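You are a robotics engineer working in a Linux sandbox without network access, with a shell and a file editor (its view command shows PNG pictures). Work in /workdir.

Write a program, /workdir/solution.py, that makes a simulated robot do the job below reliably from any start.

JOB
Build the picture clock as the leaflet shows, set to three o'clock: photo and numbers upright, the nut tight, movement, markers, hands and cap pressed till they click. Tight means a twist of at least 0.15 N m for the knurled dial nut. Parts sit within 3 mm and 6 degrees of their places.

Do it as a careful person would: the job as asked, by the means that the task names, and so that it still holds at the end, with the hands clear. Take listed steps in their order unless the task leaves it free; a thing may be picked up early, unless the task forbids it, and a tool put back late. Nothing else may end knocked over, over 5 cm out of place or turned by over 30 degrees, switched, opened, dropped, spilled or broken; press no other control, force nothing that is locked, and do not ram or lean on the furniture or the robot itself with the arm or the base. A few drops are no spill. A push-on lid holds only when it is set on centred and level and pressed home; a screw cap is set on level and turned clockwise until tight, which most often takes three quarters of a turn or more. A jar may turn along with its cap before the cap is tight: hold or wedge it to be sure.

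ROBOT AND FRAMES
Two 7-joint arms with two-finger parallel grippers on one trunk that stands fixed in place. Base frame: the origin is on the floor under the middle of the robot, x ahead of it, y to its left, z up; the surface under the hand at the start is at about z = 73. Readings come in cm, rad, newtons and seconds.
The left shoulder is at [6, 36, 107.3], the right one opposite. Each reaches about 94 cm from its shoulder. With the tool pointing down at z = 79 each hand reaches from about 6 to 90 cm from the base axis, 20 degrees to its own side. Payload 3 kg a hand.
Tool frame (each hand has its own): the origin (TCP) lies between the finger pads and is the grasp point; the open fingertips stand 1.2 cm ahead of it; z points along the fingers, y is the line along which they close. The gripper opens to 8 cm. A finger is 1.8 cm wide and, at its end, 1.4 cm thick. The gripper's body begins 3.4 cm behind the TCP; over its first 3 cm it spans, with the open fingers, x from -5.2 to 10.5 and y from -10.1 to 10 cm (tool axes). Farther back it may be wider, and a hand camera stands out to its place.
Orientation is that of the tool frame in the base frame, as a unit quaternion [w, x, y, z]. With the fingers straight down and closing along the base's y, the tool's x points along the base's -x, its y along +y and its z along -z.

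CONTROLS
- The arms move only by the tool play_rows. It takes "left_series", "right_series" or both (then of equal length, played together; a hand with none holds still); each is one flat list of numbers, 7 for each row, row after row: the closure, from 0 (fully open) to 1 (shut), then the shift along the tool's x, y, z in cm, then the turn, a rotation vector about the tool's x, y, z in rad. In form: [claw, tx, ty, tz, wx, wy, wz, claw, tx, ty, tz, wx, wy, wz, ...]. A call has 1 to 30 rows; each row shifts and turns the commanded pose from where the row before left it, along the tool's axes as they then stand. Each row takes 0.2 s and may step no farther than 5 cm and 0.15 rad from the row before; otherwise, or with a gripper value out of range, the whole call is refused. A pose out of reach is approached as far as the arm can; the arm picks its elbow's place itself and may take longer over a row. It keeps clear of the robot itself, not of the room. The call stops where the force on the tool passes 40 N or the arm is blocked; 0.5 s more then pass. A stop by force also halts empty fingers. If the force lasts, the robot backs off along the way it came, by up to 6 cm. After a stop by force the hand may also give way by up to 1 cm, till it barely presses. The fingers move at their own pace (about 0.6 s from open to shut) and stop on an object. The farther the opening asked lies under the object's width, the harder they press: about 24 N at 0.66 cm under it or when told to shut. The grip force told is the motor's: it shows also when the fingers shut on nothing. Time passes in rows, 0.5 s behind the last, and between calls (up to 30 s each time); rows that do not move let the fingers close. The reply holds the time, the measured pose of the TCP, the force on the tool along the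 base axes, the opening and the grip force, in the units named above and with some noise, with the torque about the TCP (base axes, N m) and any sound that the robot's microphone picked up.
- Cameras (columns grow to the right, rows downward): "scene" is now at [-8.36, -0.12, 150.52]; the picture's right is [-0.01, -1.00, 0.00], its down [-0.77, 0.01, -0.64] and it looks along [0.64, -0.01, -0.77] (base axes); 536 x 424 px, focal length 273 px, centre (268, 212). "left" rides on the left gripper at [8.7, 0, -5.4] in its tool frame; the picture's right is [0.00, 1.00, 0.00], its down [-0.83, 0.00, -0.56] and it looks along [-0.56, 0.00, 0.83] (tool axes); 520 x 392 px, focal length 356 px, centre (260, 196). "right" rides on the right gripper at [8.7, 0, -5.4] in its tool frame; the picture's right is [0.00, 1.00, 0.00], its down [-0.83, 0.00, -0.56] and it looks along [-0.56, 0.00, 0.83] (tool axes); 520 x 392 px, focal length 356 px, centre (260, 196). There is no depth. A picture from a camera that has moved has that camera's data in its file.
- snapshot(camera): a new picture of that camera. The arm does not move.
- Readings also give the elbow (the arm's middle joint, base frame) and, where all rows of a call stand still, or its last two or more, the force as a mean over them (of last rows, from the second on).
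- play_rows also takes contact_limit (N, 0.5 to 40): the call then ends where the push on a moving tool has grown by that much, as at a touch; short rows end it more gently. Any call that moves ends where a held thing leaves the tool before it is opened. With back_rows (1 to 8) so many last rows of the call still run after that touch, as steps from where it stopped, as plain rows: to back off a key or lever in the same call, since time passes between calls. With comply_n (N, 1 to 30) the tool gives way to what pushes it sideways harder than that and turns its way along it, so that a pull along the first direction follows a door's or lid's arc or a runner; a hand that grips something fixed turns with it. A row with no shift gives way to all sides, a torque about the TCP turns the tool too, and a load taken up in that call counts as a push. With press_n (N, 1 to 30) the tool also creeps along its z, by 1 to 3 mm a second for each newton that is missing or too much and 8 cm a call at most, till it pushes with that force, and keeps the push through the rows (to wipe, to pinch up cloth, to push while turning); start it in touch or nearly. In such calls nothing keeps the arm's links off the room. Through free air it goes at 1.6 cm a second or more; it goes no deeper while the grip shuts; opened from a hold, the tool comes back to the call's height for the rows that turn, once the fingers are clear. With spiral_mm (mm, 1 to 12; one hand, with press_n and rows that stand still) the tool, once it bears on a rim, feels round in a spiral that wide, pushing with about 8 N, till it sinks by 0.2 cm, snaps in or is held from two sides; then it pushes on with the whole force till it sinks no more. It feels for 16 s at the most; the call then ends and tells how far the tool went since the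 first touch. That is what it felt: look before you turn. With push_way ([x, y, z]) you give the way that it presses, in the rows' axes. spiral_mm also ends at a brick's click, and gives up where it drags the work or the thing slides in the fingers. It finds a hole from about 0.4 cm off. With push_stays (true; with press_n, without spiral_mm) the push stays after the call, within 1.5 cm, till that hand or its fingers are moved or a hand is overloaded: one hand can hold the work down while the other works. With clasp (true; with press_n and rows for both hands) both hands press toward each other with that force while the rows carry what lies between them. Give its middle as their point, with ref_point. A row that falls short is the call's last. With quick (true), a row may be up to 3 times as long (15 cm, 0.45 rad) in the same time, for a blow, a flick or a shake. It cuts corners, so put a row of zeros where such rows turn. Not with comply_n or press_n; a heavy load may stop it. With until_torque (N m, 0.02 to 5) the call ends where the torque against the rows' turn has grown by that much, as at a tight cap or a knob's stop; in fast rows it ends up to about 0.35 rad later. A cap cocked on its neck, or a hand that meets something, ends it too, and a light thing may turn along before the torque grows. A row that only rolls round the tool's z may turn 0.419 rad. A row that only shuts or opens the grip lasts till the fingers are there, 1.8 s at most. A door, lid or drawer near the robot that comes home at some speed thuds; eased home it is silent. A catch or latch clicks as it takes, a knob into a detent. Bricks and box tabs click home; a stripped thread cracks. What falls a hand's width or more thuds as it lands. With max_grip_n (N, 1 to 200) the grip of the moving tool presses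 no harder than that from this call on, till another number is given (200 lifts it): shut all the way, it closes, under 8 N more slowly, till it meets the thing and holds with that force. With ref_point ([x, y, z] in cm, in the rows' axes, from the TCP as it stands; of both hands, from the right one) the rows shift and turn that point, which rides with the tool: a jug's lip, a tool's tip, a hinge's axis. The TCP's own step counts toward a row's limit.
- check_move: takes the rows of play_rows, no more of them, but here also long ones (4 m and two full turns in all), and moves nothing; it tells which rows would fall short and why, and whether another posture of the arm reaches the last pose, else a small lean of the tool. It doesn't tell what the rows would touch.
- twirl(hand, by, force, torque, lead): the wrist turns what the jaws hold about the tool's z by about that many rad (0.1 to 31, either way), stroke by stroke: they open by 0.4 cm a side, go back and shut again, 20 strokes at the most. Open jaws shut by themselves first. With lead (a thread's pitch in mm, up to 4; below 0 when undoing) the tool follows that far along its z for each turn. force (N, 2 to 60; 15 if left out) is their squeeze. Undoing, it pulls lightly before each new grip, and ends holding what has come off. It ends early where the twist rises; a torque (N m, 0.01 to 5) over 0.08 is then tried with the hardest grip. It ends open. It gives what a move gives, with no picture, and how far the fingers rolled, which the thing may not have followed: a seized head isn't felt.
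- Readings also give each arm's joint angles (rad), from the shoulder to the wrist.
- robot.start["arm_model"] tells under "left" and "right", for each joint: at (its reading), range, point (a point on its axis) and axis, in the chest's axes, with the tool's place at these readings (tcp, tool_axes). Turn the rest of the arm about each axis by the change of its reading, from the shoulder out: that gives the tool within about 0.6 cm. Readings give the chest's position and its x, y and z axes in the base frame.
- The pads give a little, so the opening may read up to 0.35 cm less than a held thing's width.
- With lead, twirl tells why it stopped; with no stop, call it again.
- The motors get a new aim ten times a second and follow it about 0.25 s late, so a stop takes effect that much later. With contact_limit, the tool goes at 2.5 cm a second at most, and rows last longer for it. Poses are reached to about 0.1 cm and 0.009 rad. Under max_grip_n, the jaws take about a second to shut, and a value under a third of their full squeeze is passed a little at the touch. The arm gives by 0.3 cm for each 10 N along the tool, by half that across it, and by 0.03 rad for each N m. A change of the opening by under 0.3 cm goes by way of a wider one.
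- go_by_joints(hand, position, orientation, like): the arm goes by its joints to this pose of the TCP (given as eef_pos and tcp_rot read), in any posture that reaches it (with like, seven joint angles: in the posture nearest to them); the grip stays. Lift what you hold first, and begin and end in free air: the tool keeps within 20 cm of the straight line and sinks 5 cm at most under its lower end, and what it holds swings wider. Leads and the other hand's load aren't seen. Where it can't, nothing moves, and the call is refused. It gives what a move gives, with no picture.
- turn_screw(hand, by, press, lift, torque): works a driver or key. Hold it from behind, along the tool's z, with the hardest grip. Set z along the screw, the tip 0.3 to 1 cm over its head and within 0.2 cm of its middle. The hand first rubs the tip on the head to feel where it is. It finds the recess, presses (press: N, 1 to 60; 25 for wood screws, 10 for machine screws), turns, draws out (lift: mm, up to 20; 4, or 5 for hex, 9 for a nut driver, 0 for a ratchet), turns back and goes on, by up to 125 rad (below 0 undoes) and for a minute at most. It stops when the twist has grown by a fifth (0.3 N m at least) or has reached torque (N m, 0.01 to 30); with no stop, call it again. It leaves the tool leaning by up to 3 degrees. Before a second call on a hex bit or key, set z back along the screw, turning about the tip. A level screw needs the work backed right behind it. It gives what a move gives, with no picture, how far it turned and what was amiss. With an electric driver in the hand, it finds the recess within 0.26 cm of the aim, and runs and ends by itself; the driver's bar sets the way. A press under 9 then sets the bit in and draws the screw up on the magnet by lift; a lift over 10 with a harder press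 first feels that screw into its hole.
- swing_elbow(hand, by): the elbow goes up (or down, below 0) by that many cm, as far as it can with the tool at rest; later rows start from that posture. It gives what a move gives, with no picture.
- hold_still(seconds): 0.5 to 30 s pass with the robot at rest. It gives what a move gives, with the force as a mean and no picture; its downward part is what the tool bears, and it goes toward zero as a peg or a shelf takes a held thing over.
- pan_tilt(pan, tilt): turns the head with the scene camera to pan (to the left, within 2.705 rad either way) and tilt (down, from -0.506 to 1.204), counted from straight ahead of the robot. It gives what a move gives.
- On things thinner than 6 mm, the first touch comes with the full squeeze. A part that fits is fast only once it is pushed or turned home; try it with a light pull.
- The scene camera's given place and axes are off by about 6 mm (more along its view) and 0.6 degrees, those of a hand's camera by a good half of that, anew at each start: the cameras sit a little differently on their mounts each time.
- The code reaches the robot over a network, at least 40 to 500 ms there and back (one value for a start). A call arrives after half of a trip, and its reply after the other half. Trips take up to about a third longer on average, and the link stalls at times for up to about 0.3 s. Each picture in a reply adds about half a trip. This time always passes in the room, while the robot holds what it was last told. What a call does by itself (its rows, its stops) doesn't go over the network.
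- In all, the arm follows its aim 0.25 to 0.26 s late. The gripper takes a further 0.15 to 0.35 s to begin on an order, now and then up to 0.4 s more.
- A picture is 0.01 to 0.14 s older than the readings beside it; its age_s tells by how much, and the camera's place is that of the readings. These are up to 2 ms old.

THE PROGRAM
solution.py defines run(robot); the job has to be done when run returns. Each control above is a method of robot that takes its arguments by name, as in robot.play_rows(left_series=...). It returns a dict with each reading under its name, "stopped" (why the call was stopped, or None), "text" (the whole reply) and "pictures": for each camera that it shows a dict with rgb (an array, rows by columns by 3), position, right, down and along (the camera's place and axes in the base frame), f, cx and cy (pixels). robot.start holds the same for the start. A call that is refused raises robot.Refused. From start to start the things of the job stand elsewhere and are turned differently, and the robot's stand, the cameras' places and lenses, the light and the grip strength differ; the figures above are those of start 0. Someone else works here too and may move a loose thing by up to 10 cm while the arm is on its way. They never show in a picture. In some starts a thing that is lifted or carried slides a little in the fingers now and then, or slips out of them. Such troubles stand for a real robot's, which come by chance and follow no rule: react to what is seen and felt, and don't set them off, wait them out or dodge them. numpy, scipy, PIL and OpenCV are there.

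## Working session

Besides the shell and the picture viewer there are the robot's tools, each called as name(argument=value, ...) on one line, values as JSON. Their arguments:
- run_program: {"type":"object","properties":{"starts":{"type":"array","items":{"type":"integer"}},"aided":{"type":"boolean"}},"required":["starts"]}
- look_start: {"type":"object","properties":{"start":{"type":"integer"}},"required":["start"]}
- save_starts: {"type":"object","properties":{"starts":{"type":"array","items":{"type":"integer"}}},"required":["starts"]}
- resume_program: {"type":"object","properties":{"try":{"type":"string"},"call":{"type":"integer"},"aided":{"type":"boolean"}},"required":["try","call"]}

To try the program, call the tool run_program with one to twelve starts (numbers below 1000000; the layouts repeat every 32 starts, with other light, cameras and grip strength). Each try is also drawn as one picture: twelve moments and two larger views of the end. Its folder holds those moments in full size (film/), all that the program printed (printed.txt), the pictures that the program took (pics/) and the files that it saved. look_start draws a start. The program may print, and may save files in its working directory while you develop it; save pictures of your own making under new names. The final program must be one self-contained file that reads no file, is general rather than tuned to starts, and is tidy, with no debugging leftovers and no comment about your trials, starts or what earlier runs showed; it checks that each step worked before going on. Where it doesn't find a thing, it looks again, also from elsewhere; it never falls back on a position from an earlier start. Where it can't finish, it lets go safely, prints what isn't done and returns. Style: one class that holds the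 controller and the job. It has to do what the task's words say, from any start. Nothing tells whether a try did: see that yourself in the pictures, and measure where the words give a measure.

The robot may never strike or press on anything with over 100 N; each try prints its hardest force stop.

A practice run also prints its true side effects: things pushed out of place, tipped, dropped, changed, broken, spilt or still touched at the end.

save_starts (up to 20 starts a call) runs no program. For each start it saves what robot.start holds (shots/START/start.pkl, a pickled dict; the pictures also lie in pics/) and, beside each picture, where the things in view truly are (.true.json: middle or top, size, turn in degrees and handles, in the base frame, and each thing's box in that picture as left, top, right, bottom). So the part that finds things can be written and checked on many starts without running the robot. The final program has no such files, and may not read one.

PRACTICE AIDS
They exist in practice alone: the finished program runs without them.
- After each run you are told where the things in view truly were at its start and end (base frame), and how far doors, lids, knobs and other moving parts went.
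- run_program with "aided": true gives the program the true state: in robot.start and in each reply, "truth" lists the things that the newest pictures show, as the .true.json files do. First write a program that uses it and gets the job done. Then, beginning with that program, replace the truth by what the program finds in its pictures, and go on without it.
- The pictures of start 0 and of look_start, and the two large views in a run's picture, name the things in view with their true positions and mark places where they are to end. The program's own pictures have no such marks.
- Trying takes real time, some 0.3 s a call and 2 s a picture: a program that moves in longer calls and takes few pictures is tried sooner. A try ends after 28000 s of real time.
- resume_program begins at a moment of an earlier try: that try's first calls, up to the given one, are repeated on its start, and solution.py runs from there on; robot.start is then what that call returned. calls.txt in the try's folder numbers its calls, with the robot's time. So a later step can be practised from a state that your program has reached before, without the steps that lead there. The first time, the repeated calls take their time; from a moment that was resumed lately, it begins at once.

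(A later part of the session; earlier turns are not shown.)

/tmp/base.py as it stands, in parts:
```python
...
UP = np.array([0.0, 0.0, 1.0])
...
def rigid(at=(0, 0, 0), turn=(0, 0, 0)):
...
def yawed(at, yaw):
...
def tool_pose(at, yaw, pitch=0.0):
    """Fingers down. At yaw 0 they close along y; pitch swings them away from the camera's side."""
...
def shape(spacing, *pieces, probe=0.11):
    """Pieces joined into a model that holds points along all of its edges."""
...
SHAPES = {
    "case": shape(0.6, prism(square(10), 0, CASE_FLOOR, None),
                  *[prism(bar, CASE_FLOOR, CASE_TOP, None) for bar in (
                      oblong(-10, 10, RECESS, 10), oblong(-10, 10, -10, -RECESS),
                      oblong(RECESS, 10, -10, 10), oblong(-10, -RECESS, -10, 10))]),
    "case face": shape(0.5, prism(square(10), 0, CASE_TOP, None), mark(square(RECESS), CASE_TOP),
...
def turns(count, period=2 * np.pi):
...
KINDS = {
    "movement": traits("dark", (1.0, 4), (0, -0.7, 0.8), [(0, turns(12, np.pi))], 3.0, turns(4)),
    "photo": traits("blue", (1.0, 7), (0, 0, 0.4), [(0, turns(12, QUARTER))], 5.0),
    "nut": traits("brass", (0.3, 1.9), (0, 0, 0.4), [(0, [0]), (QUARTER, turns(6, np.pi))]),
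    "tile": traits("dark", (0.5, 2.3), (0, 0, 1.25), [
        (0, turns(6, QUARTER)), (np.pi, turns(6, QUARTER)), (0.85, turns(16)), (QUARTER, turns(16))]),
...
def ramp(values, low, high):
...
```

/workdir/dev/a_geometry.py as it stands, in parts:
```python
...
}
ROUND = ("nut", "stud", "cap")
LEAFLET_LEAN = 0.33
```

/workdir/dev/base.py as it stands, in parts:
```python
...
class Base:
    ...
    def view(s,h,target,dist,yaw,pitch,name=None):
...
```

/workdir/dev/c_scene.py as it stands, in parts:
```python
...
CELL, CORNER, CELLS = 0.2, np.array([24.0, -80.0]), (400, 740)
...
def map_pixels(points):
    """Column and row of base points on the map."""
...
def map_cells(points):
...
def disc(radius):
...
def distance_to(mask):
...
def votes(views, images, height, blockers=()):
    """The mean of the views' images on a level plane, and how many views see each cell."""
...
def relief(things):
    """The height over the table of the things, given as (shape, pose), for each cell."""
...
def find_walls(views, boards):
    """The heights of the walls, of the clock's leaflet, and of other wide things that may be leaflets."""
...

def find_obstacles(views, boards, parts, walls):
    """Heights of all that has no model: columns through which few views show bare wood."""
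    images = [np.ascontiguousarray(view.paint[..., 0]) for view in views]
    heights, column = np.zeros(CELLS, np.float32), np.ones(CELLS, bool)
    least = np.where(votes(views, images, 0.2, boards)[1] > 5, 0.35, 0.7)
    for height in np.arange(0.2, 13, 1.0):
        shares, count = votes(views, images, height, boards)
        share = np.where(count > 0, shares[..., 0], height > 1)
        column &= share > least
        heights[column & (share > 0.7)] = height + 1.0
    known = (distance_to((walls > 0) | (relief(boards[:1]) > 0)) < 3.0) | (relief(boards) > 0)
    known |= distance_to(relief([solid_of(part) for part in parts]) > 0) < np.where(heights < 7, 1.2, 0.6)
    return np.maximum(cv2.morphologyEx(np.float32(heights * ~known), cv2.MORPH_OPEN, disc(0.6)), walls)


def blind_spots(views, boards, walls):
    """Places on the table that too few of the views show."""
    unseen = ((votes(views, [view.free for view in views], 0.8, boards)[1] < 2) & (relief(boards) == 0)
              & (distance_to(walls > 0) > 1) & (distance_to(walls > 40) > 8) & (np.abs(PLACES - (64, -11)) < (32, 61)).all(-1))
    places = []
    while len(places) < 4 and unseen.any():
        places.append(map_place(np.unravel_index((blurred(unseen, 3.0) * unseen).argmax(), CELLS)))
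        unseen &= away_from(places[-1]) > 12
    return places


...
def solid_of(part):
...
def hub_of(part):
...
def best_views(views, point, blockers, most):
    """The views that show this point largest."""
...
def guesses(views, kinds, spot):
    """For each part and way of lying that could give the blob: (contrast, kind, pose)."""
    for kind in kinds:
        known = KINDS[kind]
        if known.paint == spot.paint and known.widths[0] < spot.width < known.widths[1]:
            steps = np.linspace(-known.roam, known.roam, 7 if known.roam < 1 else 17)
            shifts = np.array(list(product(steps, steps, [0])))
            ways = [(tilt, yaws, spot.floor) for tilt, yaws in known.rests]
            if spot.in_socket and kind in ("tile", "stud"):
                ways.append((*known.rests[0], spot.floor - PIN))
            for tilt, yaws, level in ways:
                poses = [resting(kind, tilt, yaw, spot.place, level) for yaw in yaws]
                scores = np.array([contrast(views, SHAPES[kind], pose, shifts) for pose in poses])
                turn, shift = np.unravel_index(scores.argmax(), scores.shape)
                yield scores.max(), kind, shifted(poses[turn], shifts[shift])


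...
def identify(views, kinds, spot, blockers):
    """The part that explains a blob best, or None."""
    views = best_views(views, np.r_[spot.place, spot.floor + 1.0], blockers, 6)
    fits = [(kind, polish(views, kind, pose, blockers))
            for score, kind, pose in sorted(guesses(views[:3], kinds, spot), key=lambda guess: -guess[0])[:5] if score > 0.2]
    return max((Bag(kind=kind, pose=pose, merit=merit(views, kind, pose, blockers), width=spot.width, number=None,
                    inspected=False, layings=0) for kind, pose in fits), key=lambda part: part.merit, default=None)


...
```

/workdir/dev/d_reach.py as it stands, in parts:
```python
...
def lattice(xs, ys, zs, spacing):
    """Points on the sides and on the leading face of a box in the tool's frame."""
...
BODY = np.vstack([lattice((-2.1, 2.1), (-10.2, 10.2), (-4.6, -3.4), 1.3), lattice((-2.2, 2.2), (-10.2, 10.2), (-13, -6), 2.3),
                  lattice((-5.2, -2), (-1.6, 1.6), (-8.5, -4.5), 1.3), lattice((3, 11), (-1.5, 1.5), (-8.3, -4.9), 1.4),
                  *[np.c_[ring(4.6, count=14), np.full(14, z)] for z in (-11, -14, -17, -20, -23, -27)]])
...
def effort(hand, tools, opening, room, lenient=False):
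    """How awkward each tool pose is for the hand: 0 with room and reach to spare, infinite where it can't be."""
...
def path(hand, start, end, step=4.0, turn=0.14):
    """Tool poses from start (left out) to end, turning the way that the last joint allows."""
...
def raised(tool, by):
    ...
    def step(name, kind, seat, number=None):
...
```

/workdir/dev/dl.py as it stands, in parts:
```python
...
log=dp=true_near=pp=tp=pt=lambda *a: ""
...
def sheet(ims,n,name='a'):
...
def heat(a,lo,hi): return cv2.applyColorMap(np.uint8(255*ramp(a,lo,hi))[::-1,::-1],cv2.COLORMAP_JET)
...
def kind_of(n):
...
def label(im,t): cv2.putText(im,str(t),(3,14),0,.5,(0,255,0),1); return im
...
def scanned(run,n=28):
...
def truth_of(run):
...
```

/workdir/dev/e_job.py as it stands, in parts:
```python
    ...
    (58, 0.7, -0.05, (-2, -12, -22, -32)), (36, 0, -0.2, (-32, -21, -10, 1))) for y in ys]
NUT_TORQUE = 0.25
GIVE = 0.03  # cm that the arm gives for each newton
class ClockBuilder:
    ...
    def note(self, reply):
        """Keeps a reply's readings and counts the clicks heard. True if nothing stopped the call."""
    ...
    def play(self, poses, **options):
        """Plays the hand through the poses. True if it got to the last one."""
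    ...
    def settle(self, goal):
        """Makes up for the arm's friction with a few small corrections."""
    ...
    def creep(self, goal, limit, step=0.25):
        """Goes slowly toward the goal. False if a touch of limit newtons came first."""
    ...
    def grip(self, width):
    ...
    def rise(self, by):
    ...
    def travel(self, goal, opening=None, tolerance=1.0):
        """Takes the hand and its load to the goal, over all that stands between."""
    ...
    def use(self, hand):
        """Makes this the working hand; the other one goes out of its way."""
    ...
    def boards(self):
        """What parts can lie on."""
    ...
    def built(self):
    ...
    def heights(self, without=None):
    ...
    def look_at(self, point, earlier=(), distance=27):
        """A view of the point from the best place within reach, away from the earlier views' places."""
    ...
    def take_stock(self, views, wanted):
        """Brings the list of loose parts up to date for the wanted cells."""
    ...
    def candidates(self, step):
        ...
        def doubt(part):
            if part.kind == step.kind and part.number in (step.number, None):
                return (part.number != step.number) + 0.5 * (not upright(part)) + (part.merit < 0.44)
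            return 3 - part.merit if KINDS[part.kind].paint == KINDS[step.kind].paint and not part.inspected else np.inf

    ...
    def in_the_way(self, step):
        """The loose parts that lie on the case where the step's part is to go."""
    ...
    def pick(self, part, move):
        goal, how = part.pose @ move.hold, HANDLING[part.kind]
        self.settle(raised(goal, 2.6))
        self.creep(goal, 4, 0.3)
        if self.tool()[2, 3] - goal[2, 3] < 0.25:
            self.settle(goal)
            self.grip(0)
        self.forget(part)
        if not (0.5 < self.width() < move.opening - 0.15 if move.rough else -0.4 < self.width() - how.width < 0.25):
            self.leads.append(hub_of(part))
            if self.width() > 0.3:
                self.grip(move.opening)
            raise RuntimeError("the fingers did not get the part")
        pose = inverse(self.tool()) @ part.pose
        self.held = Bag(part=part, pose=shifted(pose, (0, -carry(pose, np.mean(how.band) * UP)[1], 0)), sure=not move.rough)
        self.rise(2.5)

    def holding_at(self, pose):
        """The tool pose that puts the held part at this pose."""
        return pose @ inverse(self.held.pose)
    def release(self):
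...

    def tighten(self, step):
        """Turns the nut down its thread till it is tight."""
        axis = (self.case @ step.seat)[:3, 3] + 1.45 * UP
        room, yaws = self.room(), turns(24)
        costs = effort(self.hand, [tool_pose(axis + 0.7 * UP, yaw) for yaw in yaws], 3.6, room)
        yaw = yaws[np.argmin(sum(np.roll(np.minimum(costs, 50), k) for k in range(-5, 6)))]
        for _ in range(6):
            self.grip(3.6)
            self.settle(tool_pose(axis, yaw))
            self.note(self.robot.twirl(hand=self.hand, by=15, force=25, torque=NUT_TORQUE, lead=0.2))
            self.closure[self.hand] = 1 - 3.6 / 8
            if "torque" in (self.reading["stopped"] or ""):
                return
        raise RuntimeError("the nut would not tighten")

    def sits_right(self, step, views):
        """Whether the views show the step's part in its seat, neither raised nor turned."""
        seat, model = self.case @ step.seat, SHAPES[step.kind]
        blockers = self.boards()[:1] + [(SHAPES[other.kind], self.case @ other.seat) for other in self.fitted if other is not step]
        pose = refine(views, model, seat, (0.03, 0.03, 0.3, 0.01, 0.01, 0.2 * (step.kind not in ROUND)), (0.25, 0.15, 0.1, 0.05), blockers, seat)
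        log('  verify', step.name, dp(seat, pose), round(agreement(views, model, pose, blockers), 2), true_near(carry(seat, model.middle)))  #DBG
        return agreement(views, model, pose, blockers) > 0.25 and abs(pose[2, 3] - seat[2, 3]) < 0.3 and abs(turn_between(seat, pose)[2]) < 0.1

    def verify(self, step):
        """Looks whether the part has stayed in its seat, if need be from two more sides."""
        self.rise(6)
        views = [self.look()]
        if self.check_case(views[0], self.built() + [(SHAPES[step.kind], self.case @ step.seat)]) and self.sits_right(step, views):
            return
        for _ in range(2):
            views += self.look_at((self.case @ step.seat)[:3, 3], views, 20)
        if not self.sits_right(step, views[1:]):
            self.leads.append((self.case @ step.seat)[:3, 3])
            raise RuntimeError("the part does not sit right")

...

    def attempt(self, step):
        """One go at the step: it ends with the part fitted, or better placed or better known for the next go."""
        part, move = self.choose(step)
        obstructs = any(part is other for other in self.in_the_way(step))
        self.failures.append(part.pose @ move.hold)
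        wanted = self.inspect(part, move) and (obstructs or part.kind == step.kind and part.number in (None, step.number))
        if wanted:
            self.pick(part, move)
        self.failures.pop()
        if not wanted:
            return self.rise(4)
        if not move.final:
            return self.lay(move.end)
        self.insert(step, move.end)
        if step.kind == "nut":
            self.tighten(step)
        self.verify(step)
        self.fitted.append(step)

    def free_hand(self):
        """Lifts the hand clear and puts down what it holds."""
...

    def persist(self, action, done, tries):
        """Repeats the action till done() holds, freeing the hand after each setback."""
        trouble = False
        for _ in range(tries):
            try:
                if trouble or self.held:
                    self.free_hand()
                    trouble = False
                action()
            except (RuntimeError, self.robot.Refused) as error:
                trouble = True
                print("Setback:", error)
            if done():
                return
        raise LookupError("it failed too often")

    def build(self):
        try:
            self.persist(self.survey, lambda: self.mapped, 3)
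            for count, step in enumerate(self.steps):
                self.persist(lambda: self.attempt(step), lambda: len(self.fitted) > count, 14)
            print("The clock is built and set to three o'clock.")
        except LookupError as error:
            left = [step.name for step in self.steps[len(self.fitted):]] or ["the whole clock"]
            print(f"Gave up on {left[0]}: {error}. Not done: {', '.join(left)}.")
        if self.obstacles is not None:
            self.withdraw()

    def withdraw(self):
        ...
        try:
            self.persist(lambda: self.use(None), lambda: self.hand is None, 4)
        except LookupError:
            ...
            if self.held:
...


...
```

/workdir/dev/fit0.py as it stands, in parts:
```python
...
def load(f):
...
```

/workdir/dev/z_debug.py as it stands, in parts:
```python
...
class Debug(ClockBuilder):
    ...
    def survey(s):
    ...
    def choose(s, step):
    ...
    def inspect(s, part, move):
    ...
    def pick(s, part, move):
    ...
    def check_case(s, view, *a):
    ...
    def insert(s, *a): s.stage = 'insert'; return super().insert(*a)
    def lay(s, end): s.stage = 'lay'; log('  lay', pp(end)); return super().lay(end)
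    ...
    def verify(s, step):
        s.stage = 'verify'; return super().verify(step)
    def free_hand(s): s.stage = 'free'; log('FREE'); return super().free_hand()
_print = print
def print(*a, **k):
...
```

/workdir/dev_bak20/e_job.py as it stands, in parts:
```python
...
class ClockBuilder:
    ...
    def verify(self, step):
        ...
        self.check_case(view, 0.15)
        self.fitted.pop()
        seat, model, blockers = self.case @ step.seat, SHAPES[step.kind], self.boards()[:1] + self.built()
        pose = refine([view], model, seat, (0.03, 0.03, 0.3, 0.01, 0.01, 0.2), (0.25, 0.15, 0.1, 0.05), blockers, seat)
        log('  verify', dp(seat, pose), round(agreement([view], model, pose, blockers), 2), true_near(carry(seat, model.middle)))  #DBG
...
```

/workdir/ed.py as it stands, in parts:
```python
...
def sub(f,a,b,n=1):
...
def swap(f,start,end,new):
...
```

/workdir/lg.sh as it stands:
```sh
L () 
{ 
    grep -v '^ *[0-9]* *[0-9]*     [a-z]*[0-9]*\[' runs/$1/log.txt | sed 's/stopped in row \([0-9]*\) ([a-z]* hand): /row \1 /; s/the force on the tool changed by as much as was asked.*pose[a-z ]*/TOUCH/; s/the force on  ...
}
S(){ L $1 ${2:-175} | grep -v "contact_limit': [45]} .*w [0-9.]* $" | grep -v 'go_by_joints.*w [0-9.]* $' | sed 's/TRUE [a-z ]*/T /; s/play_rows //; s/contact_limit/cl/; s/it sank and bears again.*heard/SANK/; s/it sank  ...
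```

```bash
cd /workdir; . lg.sh; S 024_start88 190 | sed -n '/STEP stud 1/,/STEP stud 6/p' | grep -v "fits\|  case \|hold d\|verify\|home True\|SANK\|snap" | head -70
```

```text
 312    708 STEP stud 1 real 584 cpu 68
 314    715     go_by_joints {'hand': 'right', 'position': [40.0, -37.0, 108.0], 'orientation': [6.123233995736766e-17, 0.0, 1.0, 0.0], 'like': [-0.029403288204005115, 0, 0, 2.3, 0, 1, 0]} p
 315    718     go_by_joints {'hand': 'left', 'position': [62.0, 16.0, 102.0], 'orientation': [6.054476678419262e-17, 0.14943813247359922, 0.9887710779360424, -9.15044653021757e-18], 'like':
 316    718   choose stud[56.25 38.43 h1.4 l0.0] m0.70 left final cost 4.1 open 2.8 [56.25 38.43 75.56 y-14 p-29] -> [69.50 -13.12 78.36 y-17 p-29]
 320    724   inspect None stud[56.34 38.38 h1.4 l0.0] m0.17 d[ 0.1  -0.05  0.  ] r[0. 0. 0.] T [52.0, 39.5, 74.7] y-90.0 t0
 320    724 !! Setback: the part is not where it was
 320    724 FREE
 321    727 STEP stud 1 real 595 cpu 70
 321    727   search [56.34 38.38 74.25]
 323    731     go_by_joints {'hand': 'left', 'position': [62.0, 16.0, 102.0], 'orientation': [6.054476678419262e-17, 0.14943813247359922, 0.9887710779360424, -9.15044653021757e-18], 'like':
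 329    740     new ['stud[56.24 38.41 h1.7 l0.0] m0.68'] gone []
 330    740   choose stud[78.07 8.60 h-2.0 l0.0] m0.68 left final cost 2.3 open 2.8 [78.27 8.59 75.43 y-2 p-11] -> [69.67 -13.22 78.23 y-32 p-11]
 334    752   inspect True stud[78.11 8.61 h-2.0 l0.0] m0.79 d[0.03 0.01 0.  ] r[0. 0. 0.] T [78.0, 8.6, 73.8] y-47.0 t0
 343    764   picked w 1.46 elbow [33.84, 21.57, 116.59] [0.539, 1.03, -0.225, 1.314, 0.194, 0.632, 0.257]
 353    778     {'cl': 3} pos [69.87, -13.26, 78.92] F [-0.2, 0.2, 0.2] w 1.46 row 6 TOUCH
 357    785 STEP stud 2 real 634 cpu 76
 358    785   choose stud[56.24 38.41 h1.7 l0.0] m0.68 left final cost 3.9 open 2.8 [56.10 38.27 75.58 y-133 p37] -> [60.46 -12.95 78.38 y-152 p37]
 362    796   inspect True stud[56.26 38.41 h1.7 l0.0] m0.77 d[ 0.02 -0.    0.  ] r[0. 0. 0.] T [56.2, 38.4, 73.8] y38.0 t0
 366    803     {'cl': 4} pos [56.19, 38.3, 76.7] F [0.1, -0.2, 0.3] w 2.84 row 8 TOUCH
 367    804 !! Setback: the fingers did not get the part
 367    804 FREE
 368    806 STEP stud 2 real 649 cpu 79
 368    806   search [56.26 38.41 74.25]
 370    812     go_by_joints {'hand': 'left', 'position': [62.0, 16.0, 102.0], 'orientation': [6.054476678419262e-17, 0.14943813247359922, 0.9887710779360424, -9.15044653021757e-18], 'like':
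 376    824     new ['stud[56.28 38.40 h-0.5 l0.0] m0.65'] gone []
 377    824   choose stud[43.14 23.31 h0.3 l0.0] m0.68 left final cost 0.5 open 2.8 [43.14 23.31 75.28 y0 p-0] -> [60.64 -12.86 78.08 y-32 p-0]
 381    833   inspect True stud[43.18 23.32 h0.3 l0.0] m0.69 d[0.04 0.01 0.  ] r[0. 0. 0.] T [43.1, 23.3, 73.8] y158.0 t0
 390    846   picked w 1.44 elbow [21.59, 30.13, 135.46] [0.375, 0.281, -0.033, 2.712, 0.038, 0.15, 0.312]
 400    861     {'cl': 3} pos [60.57, -12.86, 78.77] F [-0.3, -0.6, 0.2] w 1.44 row 6 TOUCH
 404    868 STEP stud 3 real 691 cpu 85
 405    868   choose stud[61.15 35.93 h0.6 l0.0] m0.67 left final cost 4.1 open 2.8 [61.15 35.73 75.58 y-89 p37] -> [72.78 -9.97 78.38 y-167 p37]
 409    878   inspect None stud[61.07 35.95 h0.6 l0.0] m0.02 d[-0.09  0.02  0.  ] r[0. 0. 0.] T [61.0, 39.5, 77.4] y-90.0 t0
 409    878 !! Setback: the part is not where it was
 409    878 FREE
 410    880 STEP stud 3 real 699 cpu 87
 410    880   search [61.07 35.95 74.25]
 416    888     new ['stud[65.51 38.76 73.77 h30.9 l90.0] m0.65'] gone []
 418    896     go_by_joints {'hand': 'left', 'position': [40.0, 37.0, 108.0], 'orientation': [6.123233995736766e-17, 0.0, 1.0, 0.0], 'like': [-0.029403288204005115, 0, 0, 2.3, 0, 1, 0]} pos
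 419    899     go_by_joints {'hand': 'right', 'position': [62.0, -16.0, 102.0], 'orientation': [6.054476678419262e-17, -0.14943813247359922, 0.9887710779360424, 9.15044653021757e-18], 'like
 420    899   choose stud[50.53 7.64 h1.4 l0.0] m0.67 right final cost 0.6 open 2.8 [50.53 7.64 75.28 y106 p-0] -> [72.97 -9.93 78.08 y-2 p-0]
 424    906   inspect True stud[50.44 7.70 h1.4 l0.0] m0.81 d[-0.08  0.05  0.  ] r[0. 0. 0.] T [50.5, 7.6, 73.8] y-174.0 t0
 432    918   picked w 1.45 elbow [27.93, -20.98, 126.24] [0.527, 0.702, 0.248, 1.894, -0.295, 0.583, -0.894]
 442    934     {'cl': 3} pos [73.04, -9.98, 78.72] F [0.9, 0.6, -0.2] w 1.45 row 6 TOUCH
 446    940 STEP stud 4 real 736 cpu 93
 448    948     go_by_joints {'hand': 'right', 'position': [40.0, -37.0, 108.0], 'orientation': [6.123233995736766e-17, 0.0, 1.0, 0.0], 'like': [-0.029403288204005115, 0, 0, 2.3, 0, 1, 0]} p
 449    950     go_by_joints {'hand': 'left', 'position': [62.0, 16.0, 102.0], 'orientation': [6.054476678419262e-17, 0.14943813247359922, 0.9887710779360424, -9.15044653021757e-18], 'like':
 450    950   choose stud[56.28 38.40 h-0.5 l0.0] m0.65 left final cost 4.3 open 2.8 [56.28 38.40 75.56 y59 p-29] -> [57.24 -9.35 78.36 y-47 p-29]
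 454    958   inspect True stud[56.30 38.47 h-0.5 l0.0] m0.75 d[0.02 0.06 0.  ] r[0. 0. 0.] T [56.2, 38.4, 73.8] y38.0 t0
 458    964     {'cl': 4} pos [56.36, 38.5, 76.31] F [0.7, -0.9, 0.7] w 2.88 row 8 TOUCH
 459    965 !! Setback: the fingers did not get the part
 459    965 FREE
 460    967 STEP stud 4 real 750 cpu 96
 460    967   search [56.3  38.47 74.25]
 462    974     go_by_joints {'hand': 'left', 'position': [62.0, 16.0, 102.0], 'orientation': [6.054476678419262e-17, 0.14943813247359922, 0.9887710779360424, -9.15044653021757e-18], 'like':
 468    982     new ['stud[56.21 38.38 h1.0 l0.0] m0.65'] gone []
 469    982   choose stud[56.21 38.38 h1.0 l0.0] m0.65 left final cost 5.0 open 2.8 [56.21 37.98 75.56 y-89 p46] -> [56.88 -9.54 78.36 y-152 p46]
 473    993   inspect True stud[56.24 38.41 h1.0 l0.0] m0.75 d[0.03 0.03 0.  ] r[0. 0. 0.] T [56.2, 38.4, 73.8] y38.0 t0
 482   1006   picked w 1.48 elbow [28.69, 29.4, 129.95] [0.335, 0.559, -0.178, 2.183, -0.969, 0.873, -0.555]
 492   1021     {'cl': 3} pos [57.0, -9.48, 79.02] F [0.2, -0.3, -0.3] w 1.48 row 6 TOUCH
 496   1027 STEP stud 5 real 791 cpu 103
 497   1027   choose stud[49.91 12.30 h3.3 l0.0] m0.61 left final cost 0.6 open 2.8 [49.91 12.30 75.28 y-12 p-0] -> [73.20 -0.90 78.08 y-17 p-0]
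 501   1039   inspect True stud[49.98 12.28 h3.3 l0.0] m0.65 d[ 0.07 -0.02  0.  ] r[0. 0. 0.] T [49.9, 12.2, 73.8] y177.0 t0
 510   1052   picked w 1.46 elbow [25.03, 26.97, 132.23] [0.429, 0.449, 0.052, 2.368, -0.089, 0.326, 0.363]
 520   1066     {'cl': 3} pos [73.14, -0.98, 78.69] F [1.8, -1.0, -0.5] w 1.46 row 7 TOUCH
 524   1072 STEP stud 6 real 822 cpu 107
```

```bash
cd /workdir; cat dev/q33.py; cat > dev/q34.py <<'E'
exec(open('/workdir/dev/dl.py').read())
ims=[]
for run in sys.argv[1:]:
    V,b=scanned(run)
    T=truth_of(run)
    print(run,[(t['name'],t['centre'],t.get('size')) for t in T if not kind_of(t['name'])])
    for v in best_views(V,np.array([58,39.5,75]),[],8)[:6:3]: ims.append(np.uint8(255*(v.rgb[...,::-1]/255)**.8))
sheet(ims,2)
E
timeout 280 python dev/q34.py 024_start88 020_start40 | cut -c1-1500
```

```text
exec(open('/workdir/dev/dl.py').read())
ims=[]
for s in NEW:
    S,C=pickle.load(open(f'/workdir/v/lay{s}.pkl','rb')); S=np.float32(S); b=mapped(s); boards=b.boards()
    for weak,strong in ((0.35,0.7),):
        heights, column = np.zeros(CELLS, np.float32), np.ones(CELLS, bool)
        for k,height in enumerate(np.arange(0.2, 13, 1.0)):
            unseen=(C[k] == 0) & (height > 1)
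            column &= (S[k] > np.where(C[0]>5,weak,0.7)) | unseen
            heights[column & ((S[k]>strong)|unseen)] = height + 1.0
        known = (distance_to((b.walls > 0) | (relief(boards[:1]) > 0)) < 3.0) | (relief(boards) > 0)
        known |= distance_to(relief([solid_of(part) for part in b.loose]) > 0) < np.where(heights < 7, 1.2, 0.6)
        O=np.maximum(cv2.morphologyEx(np.float32(heights * ~known), cv2.MORPH_OPEN, disc(0.6)), b.walls)
        im=heat(O,0,12); m=(relief([solid_of(p) for p in b.loose]+boards)>0)[::-1,::-1]; im[m]=255
        ims.append(label(cv2.resize(im,None,fx=.6,fy=.6,interpolation=cv2.INTER_AREA),f'{s} {weak}'))
sheet(ims,3)
024_start88 [('square clock case', [66.7, -5.0, 74.8], [20.0, 22.6, 3.6]), ('picture clock leaflet', [91.3, 3.0, 86.3], [42.0, 19.3, 26.5]), ('marker rack', [61.0, 22.5, 73.8], [21.2, 16.4, 1.6]), ('short candle', [70.0, 39.5, 77.4], [2.2, 2.2, 8.8]), ('candle cup', [52.0, 39.5, 74.7], [3.2, 3.2, 3.4]), ('short candle', [61.0, 39.5, 77.4], [2.2, 2.2, 8.8]), ('finial ball', [70.0, 47.5, 75.5], [5.6, 5.6, 5.0]), ('drip pan', [61.0, 47.5, 73.5], [5.0, 5.0, 1.1]), ('vase spindle', [70.0, 55.5, 75.6], [3.5, 3.5, 5.2]), ('round foot', [52.0, 47.5, 73.9], [5.0, 5.0, 1.8]), ('finial foot', [52.0, 55.5, 73.9], [5.6, 5.6, 1.7]), ('square clock case', [66.2, -4.9, 74.8], [20.0, 22.6, 3.6]), ('drip pan', [52.0, 64.5, 73.5], [5.0, 5.0, 1.1])]
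020_start40 [('square clock case', [69.3, -3.0, 74.8], [20.0, 22.6, 3.6]), ('marker rack', [66.0, 22.5, 73.8], [21.2, 16.4, 1.6]), ('picture clock leaflet', [94.2, 2.6, 86.3], [42.0, 19.3, 26.5]), ('short candle', [66.0, 39.5, 77.4], [2.2, 2.2, 8.8]), ('short candle', [75.0, 39.5, 77.4], [2.2, 2.2, 8.8]), ('candle cup', [57.0, 39.5, 74.7], [3.2, 3.2, 3.4]), ('drip pan', [66.0, 47.5, 73.5], [5.0, 5.0, 1.1]), ('round foot', [57.0, 47.5, 73.9], [5.0, 5.0, 1.8]), ('finial foot', [57.0, 55.5, 73.9], [5.6, 5.6, 1.7]), ('ball bead', [66.0, 55.5, 74.4], [3.4, 3.4, 2.9])]
```

View /workdir/v/a.png

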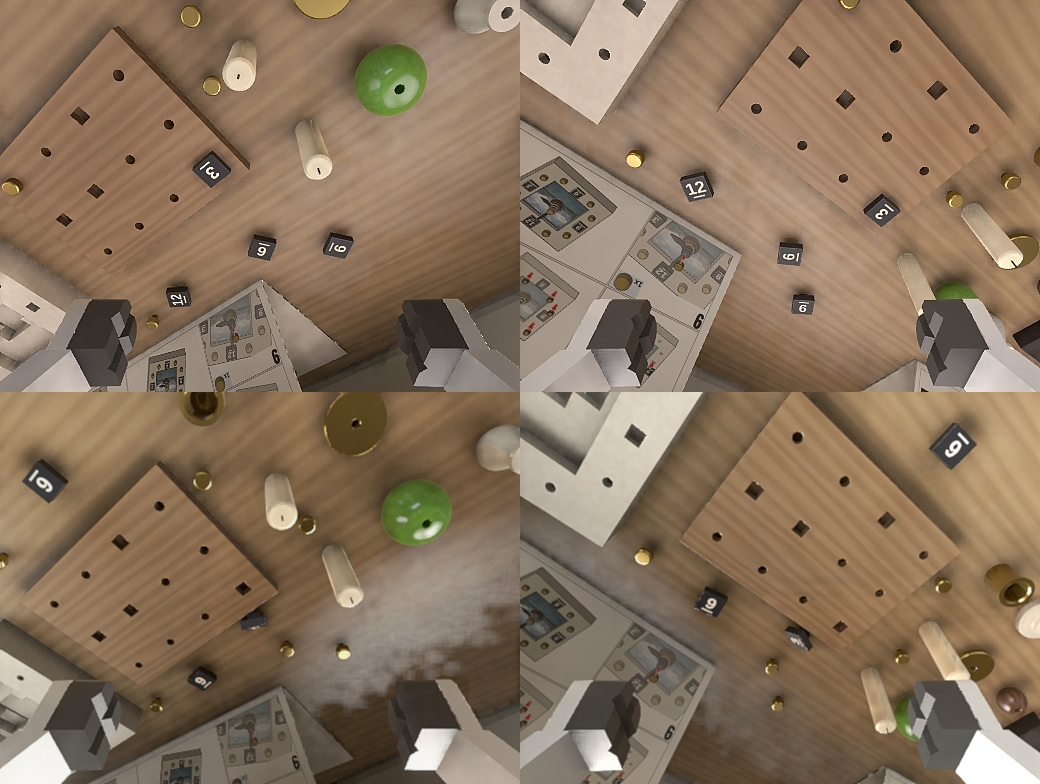

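```bash
cd /workdir; cp -r dev dev_bak22; python - <<'E'
from ed import *
# nut
swap('e','    def tighten(self, step):','    def sits_right','''    def tighten(self, step):
        """Turns the nut down its thread till it stands up to the twist that counts as tight."""
        axis = (self.case @ step.seat)[:3, 3] + 1.45 * UP
        room, yaws = self.room(), turns(24)
        costs = effort(self.hand, [tool_pose(axis + 0.7 * UP, yaw) for yaw in yaws], 3.6, room)
        tool = tool_pose(axis, yaws[np.argmin(sum(np.roll(np.minimum(costs, 50), k) for k in range(-5, 6)))])
        if np.linalg.norm(self.tool()[:3, 3] - axis) > 2:
            self.travel(raised(tool, 2), 3.6)
        for _ in range(4):
            self.grip(3.6)
            self.settle(tool)
            self.note(self.robot.twirl(hand=self.hand, by=20, force=25, torque=NUT_TORQUE + 0.05, lead=0.2))
            self.grip(3.6)
            self.settle(tool)
            self.grip(0)
            tight = not self.play([tool @ yawed((0, 0, 0), turn) for turn in np.arange(0, 0.6, 0.04)], until_torque=NUT_TORQUE)
            self.grip(3.6)
            if tight:
                return
        raise RuntimeError("the nut would not tighten")

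''')
sub('e','NUT_TORQUE = 0.25','NUT_TORQUE = 0.2')
sub('e','''            self.leads.append((self.case @ step.seat)[:3, 3])
            raise RuntimeError("the part does not sit right")''','''            self.fitted.pop()
            self.leads.append((self.case @ step.seat)[:3, 3])
            raise RuntimeError("the part does not sit right")''')
sub('e','''self.check_case(views[0], self.built() + [(SHAPES[step.kind], self.case @ step.seat)])''','''self.check_case(views[0], self.built())''')
swap('e','    def attempt(self, step):','    def free_hand','''    def bring(self, step):
        """One go at the step's part: it ends seated, or better placed or better known for the next go."""
        part, move = self.choose(step)
        obstructs = any(part is other for other in self.in_the_way(step))
        self.failures.append(part.pose @ move.hold)
        wanted = self.inspect(part, move) and (obstructs or part.kind == step.kind and part.number in (None, step.number))
        if wanted:
            self.pick(part, move)
        self.failures.pop()
        if not wanted:
            self.rise(4)
        elif move.final:
            self.insert(step, move.end)
            self.fitted.append(step)
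        else:
            self.lay(move.end)

    def attempt(self, step):
        """Carries the step on from where it stands."""
        if not self.mapped:
            self.survey()
        if step not in self.fitted:
            self.bring(step)
        if step in self.fitted:
            self.use(self.hand)
            if step.kind == "nut":
                self.tighten(step)
            self.verify(step)
            step.done = True

''')
E
grep -n "def leaflet_steps" -A4 dev/d_reach.py
```

```text
135:def leaflet_steps(case):
136-    def step(name, kind, seat, number=None):
137-        return Bag(name=name, kind=kind, seat=rigid(seat), number=number)
138-
139-    holes = sorted(STUD_HOLES, key=lambda hole: carry(case, (*hole, 0))[1])
```

```bash
cd /workdir; python - <<'E'
from ed import *
sub('e','''        if step not in self.fitted:
            self.bring(step)
        if step in self.fitted:
            self.use(self.hand)
''','''        if step in self.fitted:
            self.look_at((self.case @ step.seat)[:3, 3], distance=20)
        else:
            self.bring(step)
        if step in self.fitted:
''')
sub('d','return Bag(name=name, kind=kind, seat=rigid(seat), number=number)','return Bag(name=name, kind=kind, seat=rigid(seat), number=number, done=False)')
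swap('e','    def persist(self, action, done, tries):','    def build(self):','''    def persist(self, action, done, setbacks):
        """Repeats the action till done() holds, freeing the hand after each of at most so many setbacks."""
        trouble = False
        for _ in range(3 * setbacks):
            try:
                if trouble or self.held:
                    self.free_hand()
                    trouble = False
                action()
            except (RuntimeError, self.robot.Refused) as error:
                trouble, setbacks = True, setbacks - 1
                print("Setback:", error)
            if done():
                return
            if setbacks < 0:
                break
        raise LookupError("it failed too often")

''')
sub('e','''            for count, step in enumerate(self.steps):
                self.persist(lambda: self.attempt(step), lambda: len(self.fitted) > count, 14)''','''            for step in self.steps:
                self.persist(lambda: self.attempt(step), lambda: step.done, 12)''')
sub('e','left = [step.name for step in self.steps[len(self.fitted):]] or','left = [step.name for step in self.steps if not step.done] or')
sub('e','self.persist(self.survey, lambda: self.mapped, 3)','self.persist(self.survey, lambda: self.mapped, 2)')
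sub('e','lambda: self.hand is None, 4)','lambda: self.hand is None, 3)')
# look-alikes
sub('e','''            return 3 - part.merit if KINDS[part.kind].paint == KINDS[step.kind].paint and not part.inspected else np.inf''',
'''            return 3 - part.merit if part.kind == LOOK_ALIKES.get(step.kind) and not part.inspected else np.inf''')
sub('a','ROUND = ("nut", "stud", "cap")','ROUND = ("nut", "stud", "cap")\nMARKERS = ("tile", "stud")\nLOOK_ALIKES = {"tile": "tile", "stud": "cap", "cap": "stud", "hour": "minute", "minute": "hour"}')
sub('c','if spot.in_socket and kind in ("tile", "stud"):','if spot.in_socket and kind in MARKERS:')
sub('c','''    return max((Bag(kind=kind, pose=pose, merit=merit(views, kind, pose, blockers), width=spot.width, number=None,
                    inspected=False, layings=0) for kind, pose in fits), key=lambda part: part.merit, default=None)''',
'''    return max((Bag(kind=kind, pose=pose, width=spot.width, number=None, inspected=False, layings=0,
                    merit=merit(views, kind, pose, blockers) - 0.2 * (spot.in_socket and kind not in MARKERS))
                for kind, pose in fits), key=lambda part: part.merit, default=None)''')
# light pull
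sub('e','''sure=not move.rough)
        self.rise(2.5)''','''sure=not move.rough)
        if relief(self.boards()[:1])[map_cells(hub_of(part))] > 0 and not self.creep(raised(self.tool(), 1.0), 2.5):
            self.release()
            raise RuntimeError("the part is fast in the case")
        self.rise(2.5)''')
sub('d','lattice((3, 11), (-1.5, 1.5), (-8.3, -4.9), 1.4)','lattice((3, 10.5), (-1.5, 1.5), (-8.3, -5.3), 1.4)')
E
grep -n "look_at" dev/e_job.py; cat > dev/q35.py <<'E'
exec(open('/workdir/dev/dl.py').read())
ims=[]
for run in sys.argv[1:]:
    V,b=scanned(run); T=truth_of(run)
    b.walls=find_walls(V,b.boards()); b.take_stock(V,relief(b.boards()[:1])==0); b.obstacles=find_obstacles(V,b.boards(),b.loose,b.walls)
    im=heat(b.heights(),0,10); im=cv2.resize(im,None,fx=4,fy=4,interpolation=0)
    def px(p): c=map_pixels(np.array(p)); return (int((CELLS[1]-.5-c[0])*4),int((CELLS[0]-.5-c[1])*4))
    for t in T:
        if t['centre'][1]>30 and not kind_of(t['name']): cv2.circle(im,px(t['centre']),int(t['size'][0]*10),(255,255,255),1)
    c=px((b.rack[0,3],40)); ims.append(label(cv2.getRectSubPix(im,(500,640),c),run))
    print(run,[(p.kind,hub_of(p).round(1),round(p.merit,2)) for p in b.loose if hub_of(p)[1]>33])
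sheet(ims,4)
E
timeout 500 python dev/q35.py 024_start88 020_start40 020_start52 020_start46
```

```text
176:    def look_at(self, point, earlier=(), distance=27):
272:            views += self.look_at(point, views)
537:            views += self.look_at((self.case @ step.seat)[:3, 3], views, 20)
567:            self.look_at((self.case @ step.seat)[:3, 3], distance=20)
024_start88 [('tile', array([82.7, 34.3, 74.2]), np.float64(0.68)), ('stud', array([56.2, 38.4, 74.2]), np.float64(0.7)), ('stud', array([61.2, 35.9, 74.2]), np.float64(0.67))]
020_start40 [('stud', array([70.4, 39.4, 74.2]), np.float64(0.6)), ('stud', array([61.3, 35. , 74.2]), np.float64(0.6)), ('stud', array([85.6, 33.5, 74.2]), np.float64(0.5))]
020_start52 []
020_start46 []
```

View /workdir/v/a.png

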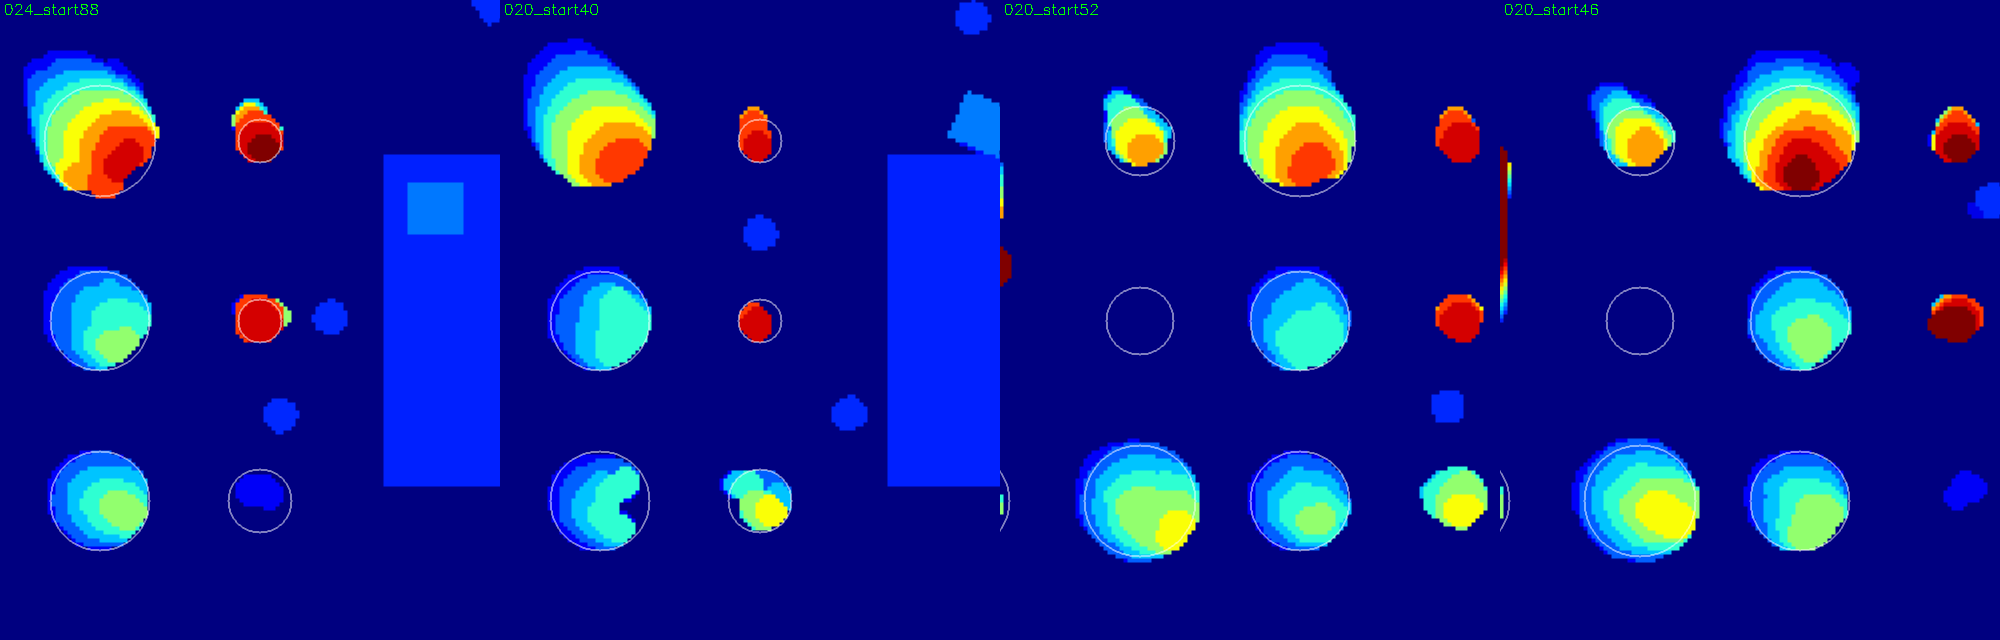

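```bash
cd /workdir; python - <<'E'
from ed import *
swap('c','def find_obstacles(','def blind_spots','''def unlike_wood(view):
    """How much each pixel differs from bare wood, in colour or else in brightness."""
    grey = cv2.blur(view.rgb[..., 0], (3, 3))
    around = cv2.resize(cv2.medianBlur(np.ascontiguousarray(grey[2::4, 2::4]), 31), grey.shape[::-1])
    return np.dstack([view.paint[..., 0], np.maximum(view.paint[..., 0], np.uint8(
        255 * ramp(np.abs(np.log((grey + 8.0) / (around + 8.0))), 0.15, 0.3)))])


def find_obstacles(views, boards, parts, walls):
    """Heights of all that has no model: columns through which few views show bare wood."""
    images = [unlike_wood(view) for view in views]
    heights, column = np.zeros(CELLS, np.float32), np.ones(CELLS, bool)
    least = np.where(votes(views, images, 0.2, boards)[1] > 5, 0.35, 0.7)
    for height in np.arange(0.2, 13, 1.0):
        shares, count = votes(views, images, height, boards)
        share = np.where(count > 0, shares[..., int(height > 2)], height > 1)
        column &= (shares[..., 1] > least) | (share > least)
        heights[column & (share > 0.7)] = height + 1.0
    known = (distance_to((walls > 0) | (relief(boards[:1]) > 0)) < 3.0) | (relief(boards) > 0)
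    known |= distance_to(relief([solid_of(part) for part in parts]) > 0) < np.where(heights < 7, 1.2, 0.6)
    return np.maximum(cv2.morphologyEx(np.float32(heights * ~known), cv2.MORPH_OPEN, disc(0.6)), walls)


''')
E
cat > dev/q35.py <<'E'
exec(open('/workdir/dev/dl.py').read())
ims=[];big=[]
for run in sys.argv[1:]:
    V,b=scanned(run); T=truth_of(run); f=f'/workdir/v/l{run}.pkl'
    if os.path.exists(f): b.walls,b.loose=pickle.load(open(f,'rb'))
    else: b.walls=find_walls(V,b.boards()); b.take_stock(V,relief(b.boards()[:1])==0); pickle.dump((b.walls,b.loose),open(f,'wb'))
    b.obstacles=find_obstacles(V,b.boards(),b.loose,b.walls)
    im=heat(b.heights(),0,10); im=cv2.resize(im,None,fx=3,fy=3,interpolation=0)
    def px(p): c=map_pixels(np.array(p)); return (int((CELLS[1]-.5-c[0])*3),int((CELLS[0]-.5-c[1])*3))
    for t in T:
        if t['centre'][1]>30 and not kind_of(t['name']): cv2.circle(im,px(t['centre']),int(t['size'][0]*7.5),(255,255,255),1)
    c=px((b.rack[0,3],42)); ims.append(label(cv2.getRectSubPix(im,(300,420),c),run))
    im=heat(b.obstacles,0,8); im[(relief([solid_of(p) for p in b.loose]+b.boards())>0)[::-1,::-1]]=255
    big.append(label(cv2.resize(im,None,fx=.7,fy=.7,interpolation=cv2.INTER_AREA),run))
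sheet(ims,min(6,len(ims))); sheet(big,3,'b')
E
timeout 570 python dev/q35.py 024_start88 020_start40 020_start52 020_start46 024_start72 024_start76
```

```text
(no output)
```

View /workdir/v/a.png

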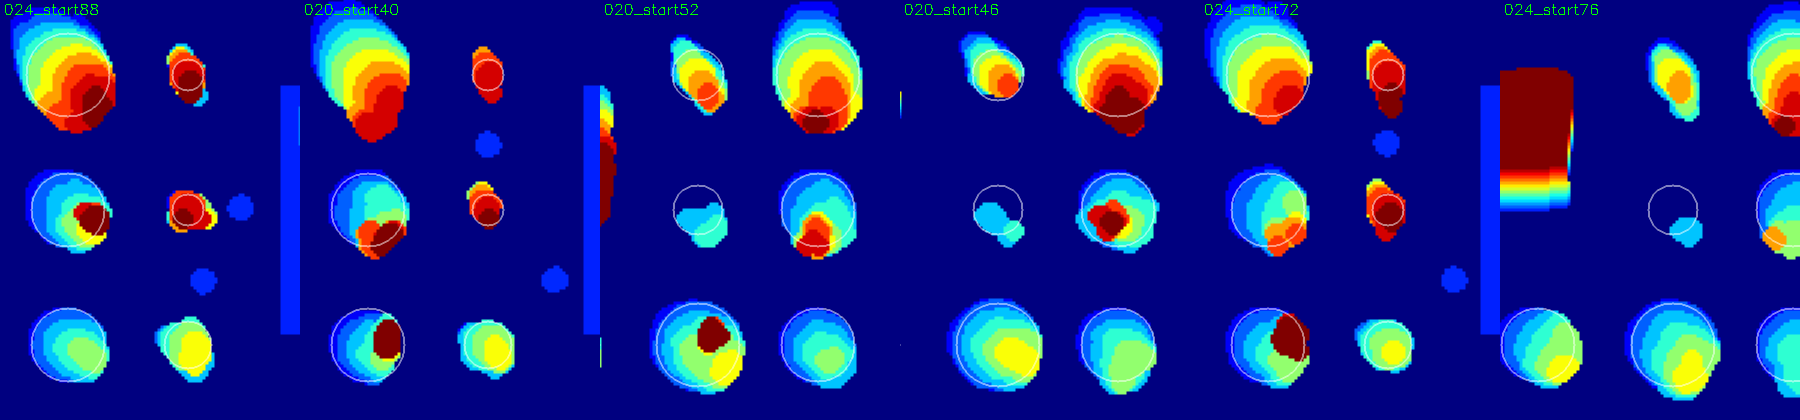

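View /workdir/v/b.png

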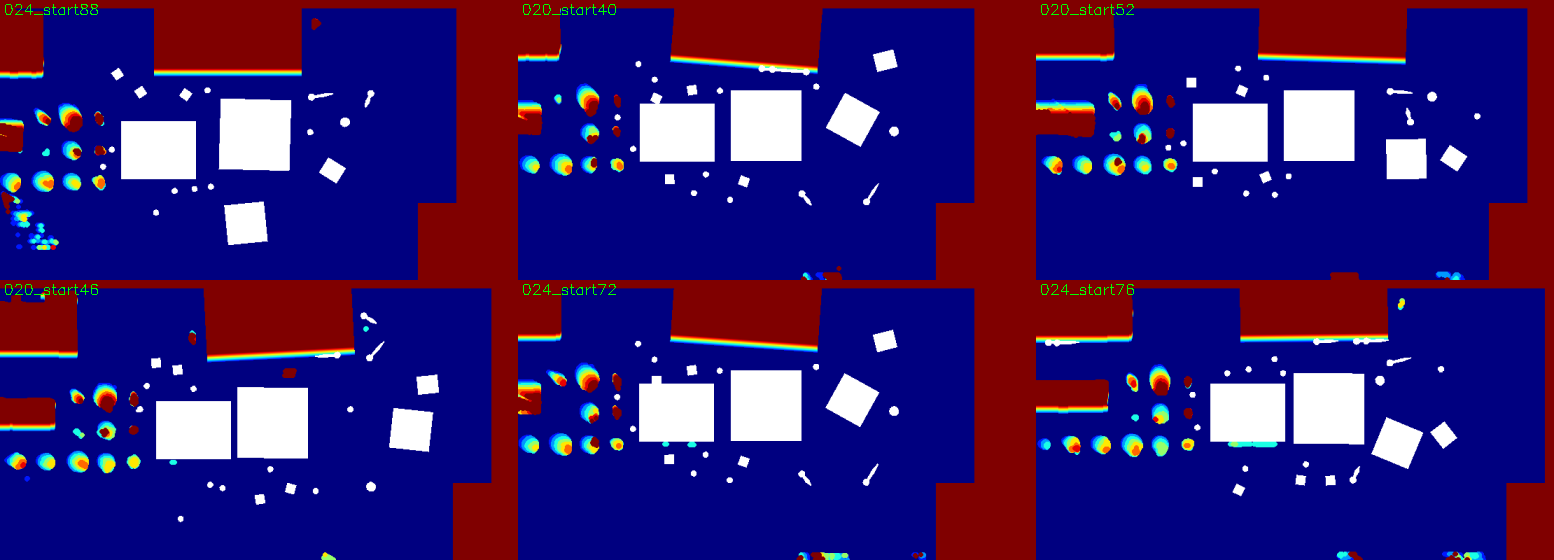

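```bash
cd /workdir; python - <<'E'
from ed import *
swap('c','def unlike_wood(','def blind_spots','''def unlike_wood(view):
    """How much each pixel differs from bare wood: in colour, and in colour or brightness."""
    grey = cv2.blur(view.rgb[..., 0], (3, 3))
    around = cv2.resize(cv2.medianBlur(np.ascontiguousarray(grey[2::4, 2::4]), 31), grey.shape[::-1])
    odd = np.uint8(255 * ramp(np.abs(np.log((grey + 8.0) / (around + 8.0))), 0.15, 0.3))
    return np.dstack([view.paint[..., 0], np.maximum(view.paint[..., 0], odd)])


def find_obstacles(views, boards, parts, walls):
    """Heights of all that has no model: columns through which few views show bare wood.

    Shiny things mirror the wood and stand out by brightness alone, as shadows do; they count if they are wide.
    """
    images = [unlike_wood(view) for view in views]
    heights, column = np.zeros(CELLS + (2,), np.float32), np.ones(CELLS + (2,), bool)
    least = np.where(votes(views, images, 0.2, boards)[1] > 5, 0.35, 0.7)[..., None]
    for height in np.arange(0.2, 13, 1.0):
        shares, count = votes(views, images, height, boards)
        shares[count == 0] = height > 1
        column &= shares > least
        heights[column & (shares > 0.7)] = height + 1.0
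    plain, shiny = heights[..., 0], 3.8 * (heights[..., 1] > 3)
    known = (distance_to((walls > 0) | (relief(boards[:1]) > 0)) < 3.0) | (relief(boards) > 0)
    known |= distance_to(relief([solid_of(part) for part in parts]) > 0) < np.where(plain < 7, 1.2, 0.6)
    plain, shiny = (cv2.morphologyEx(np.float32(layer * ~known), cv2.MORPH_OPEN, disc(radius))
                    for layer, radius in ((plain, 0.6), (shiny, 1.2)))
    return np.max([plain, shiny, walls], 0)


''')
E
timeout 570 python dev/q35.py 024_start88 020_start40 020_start52 020_start46 024_start72 024_start76
```

```text
(no output)
```

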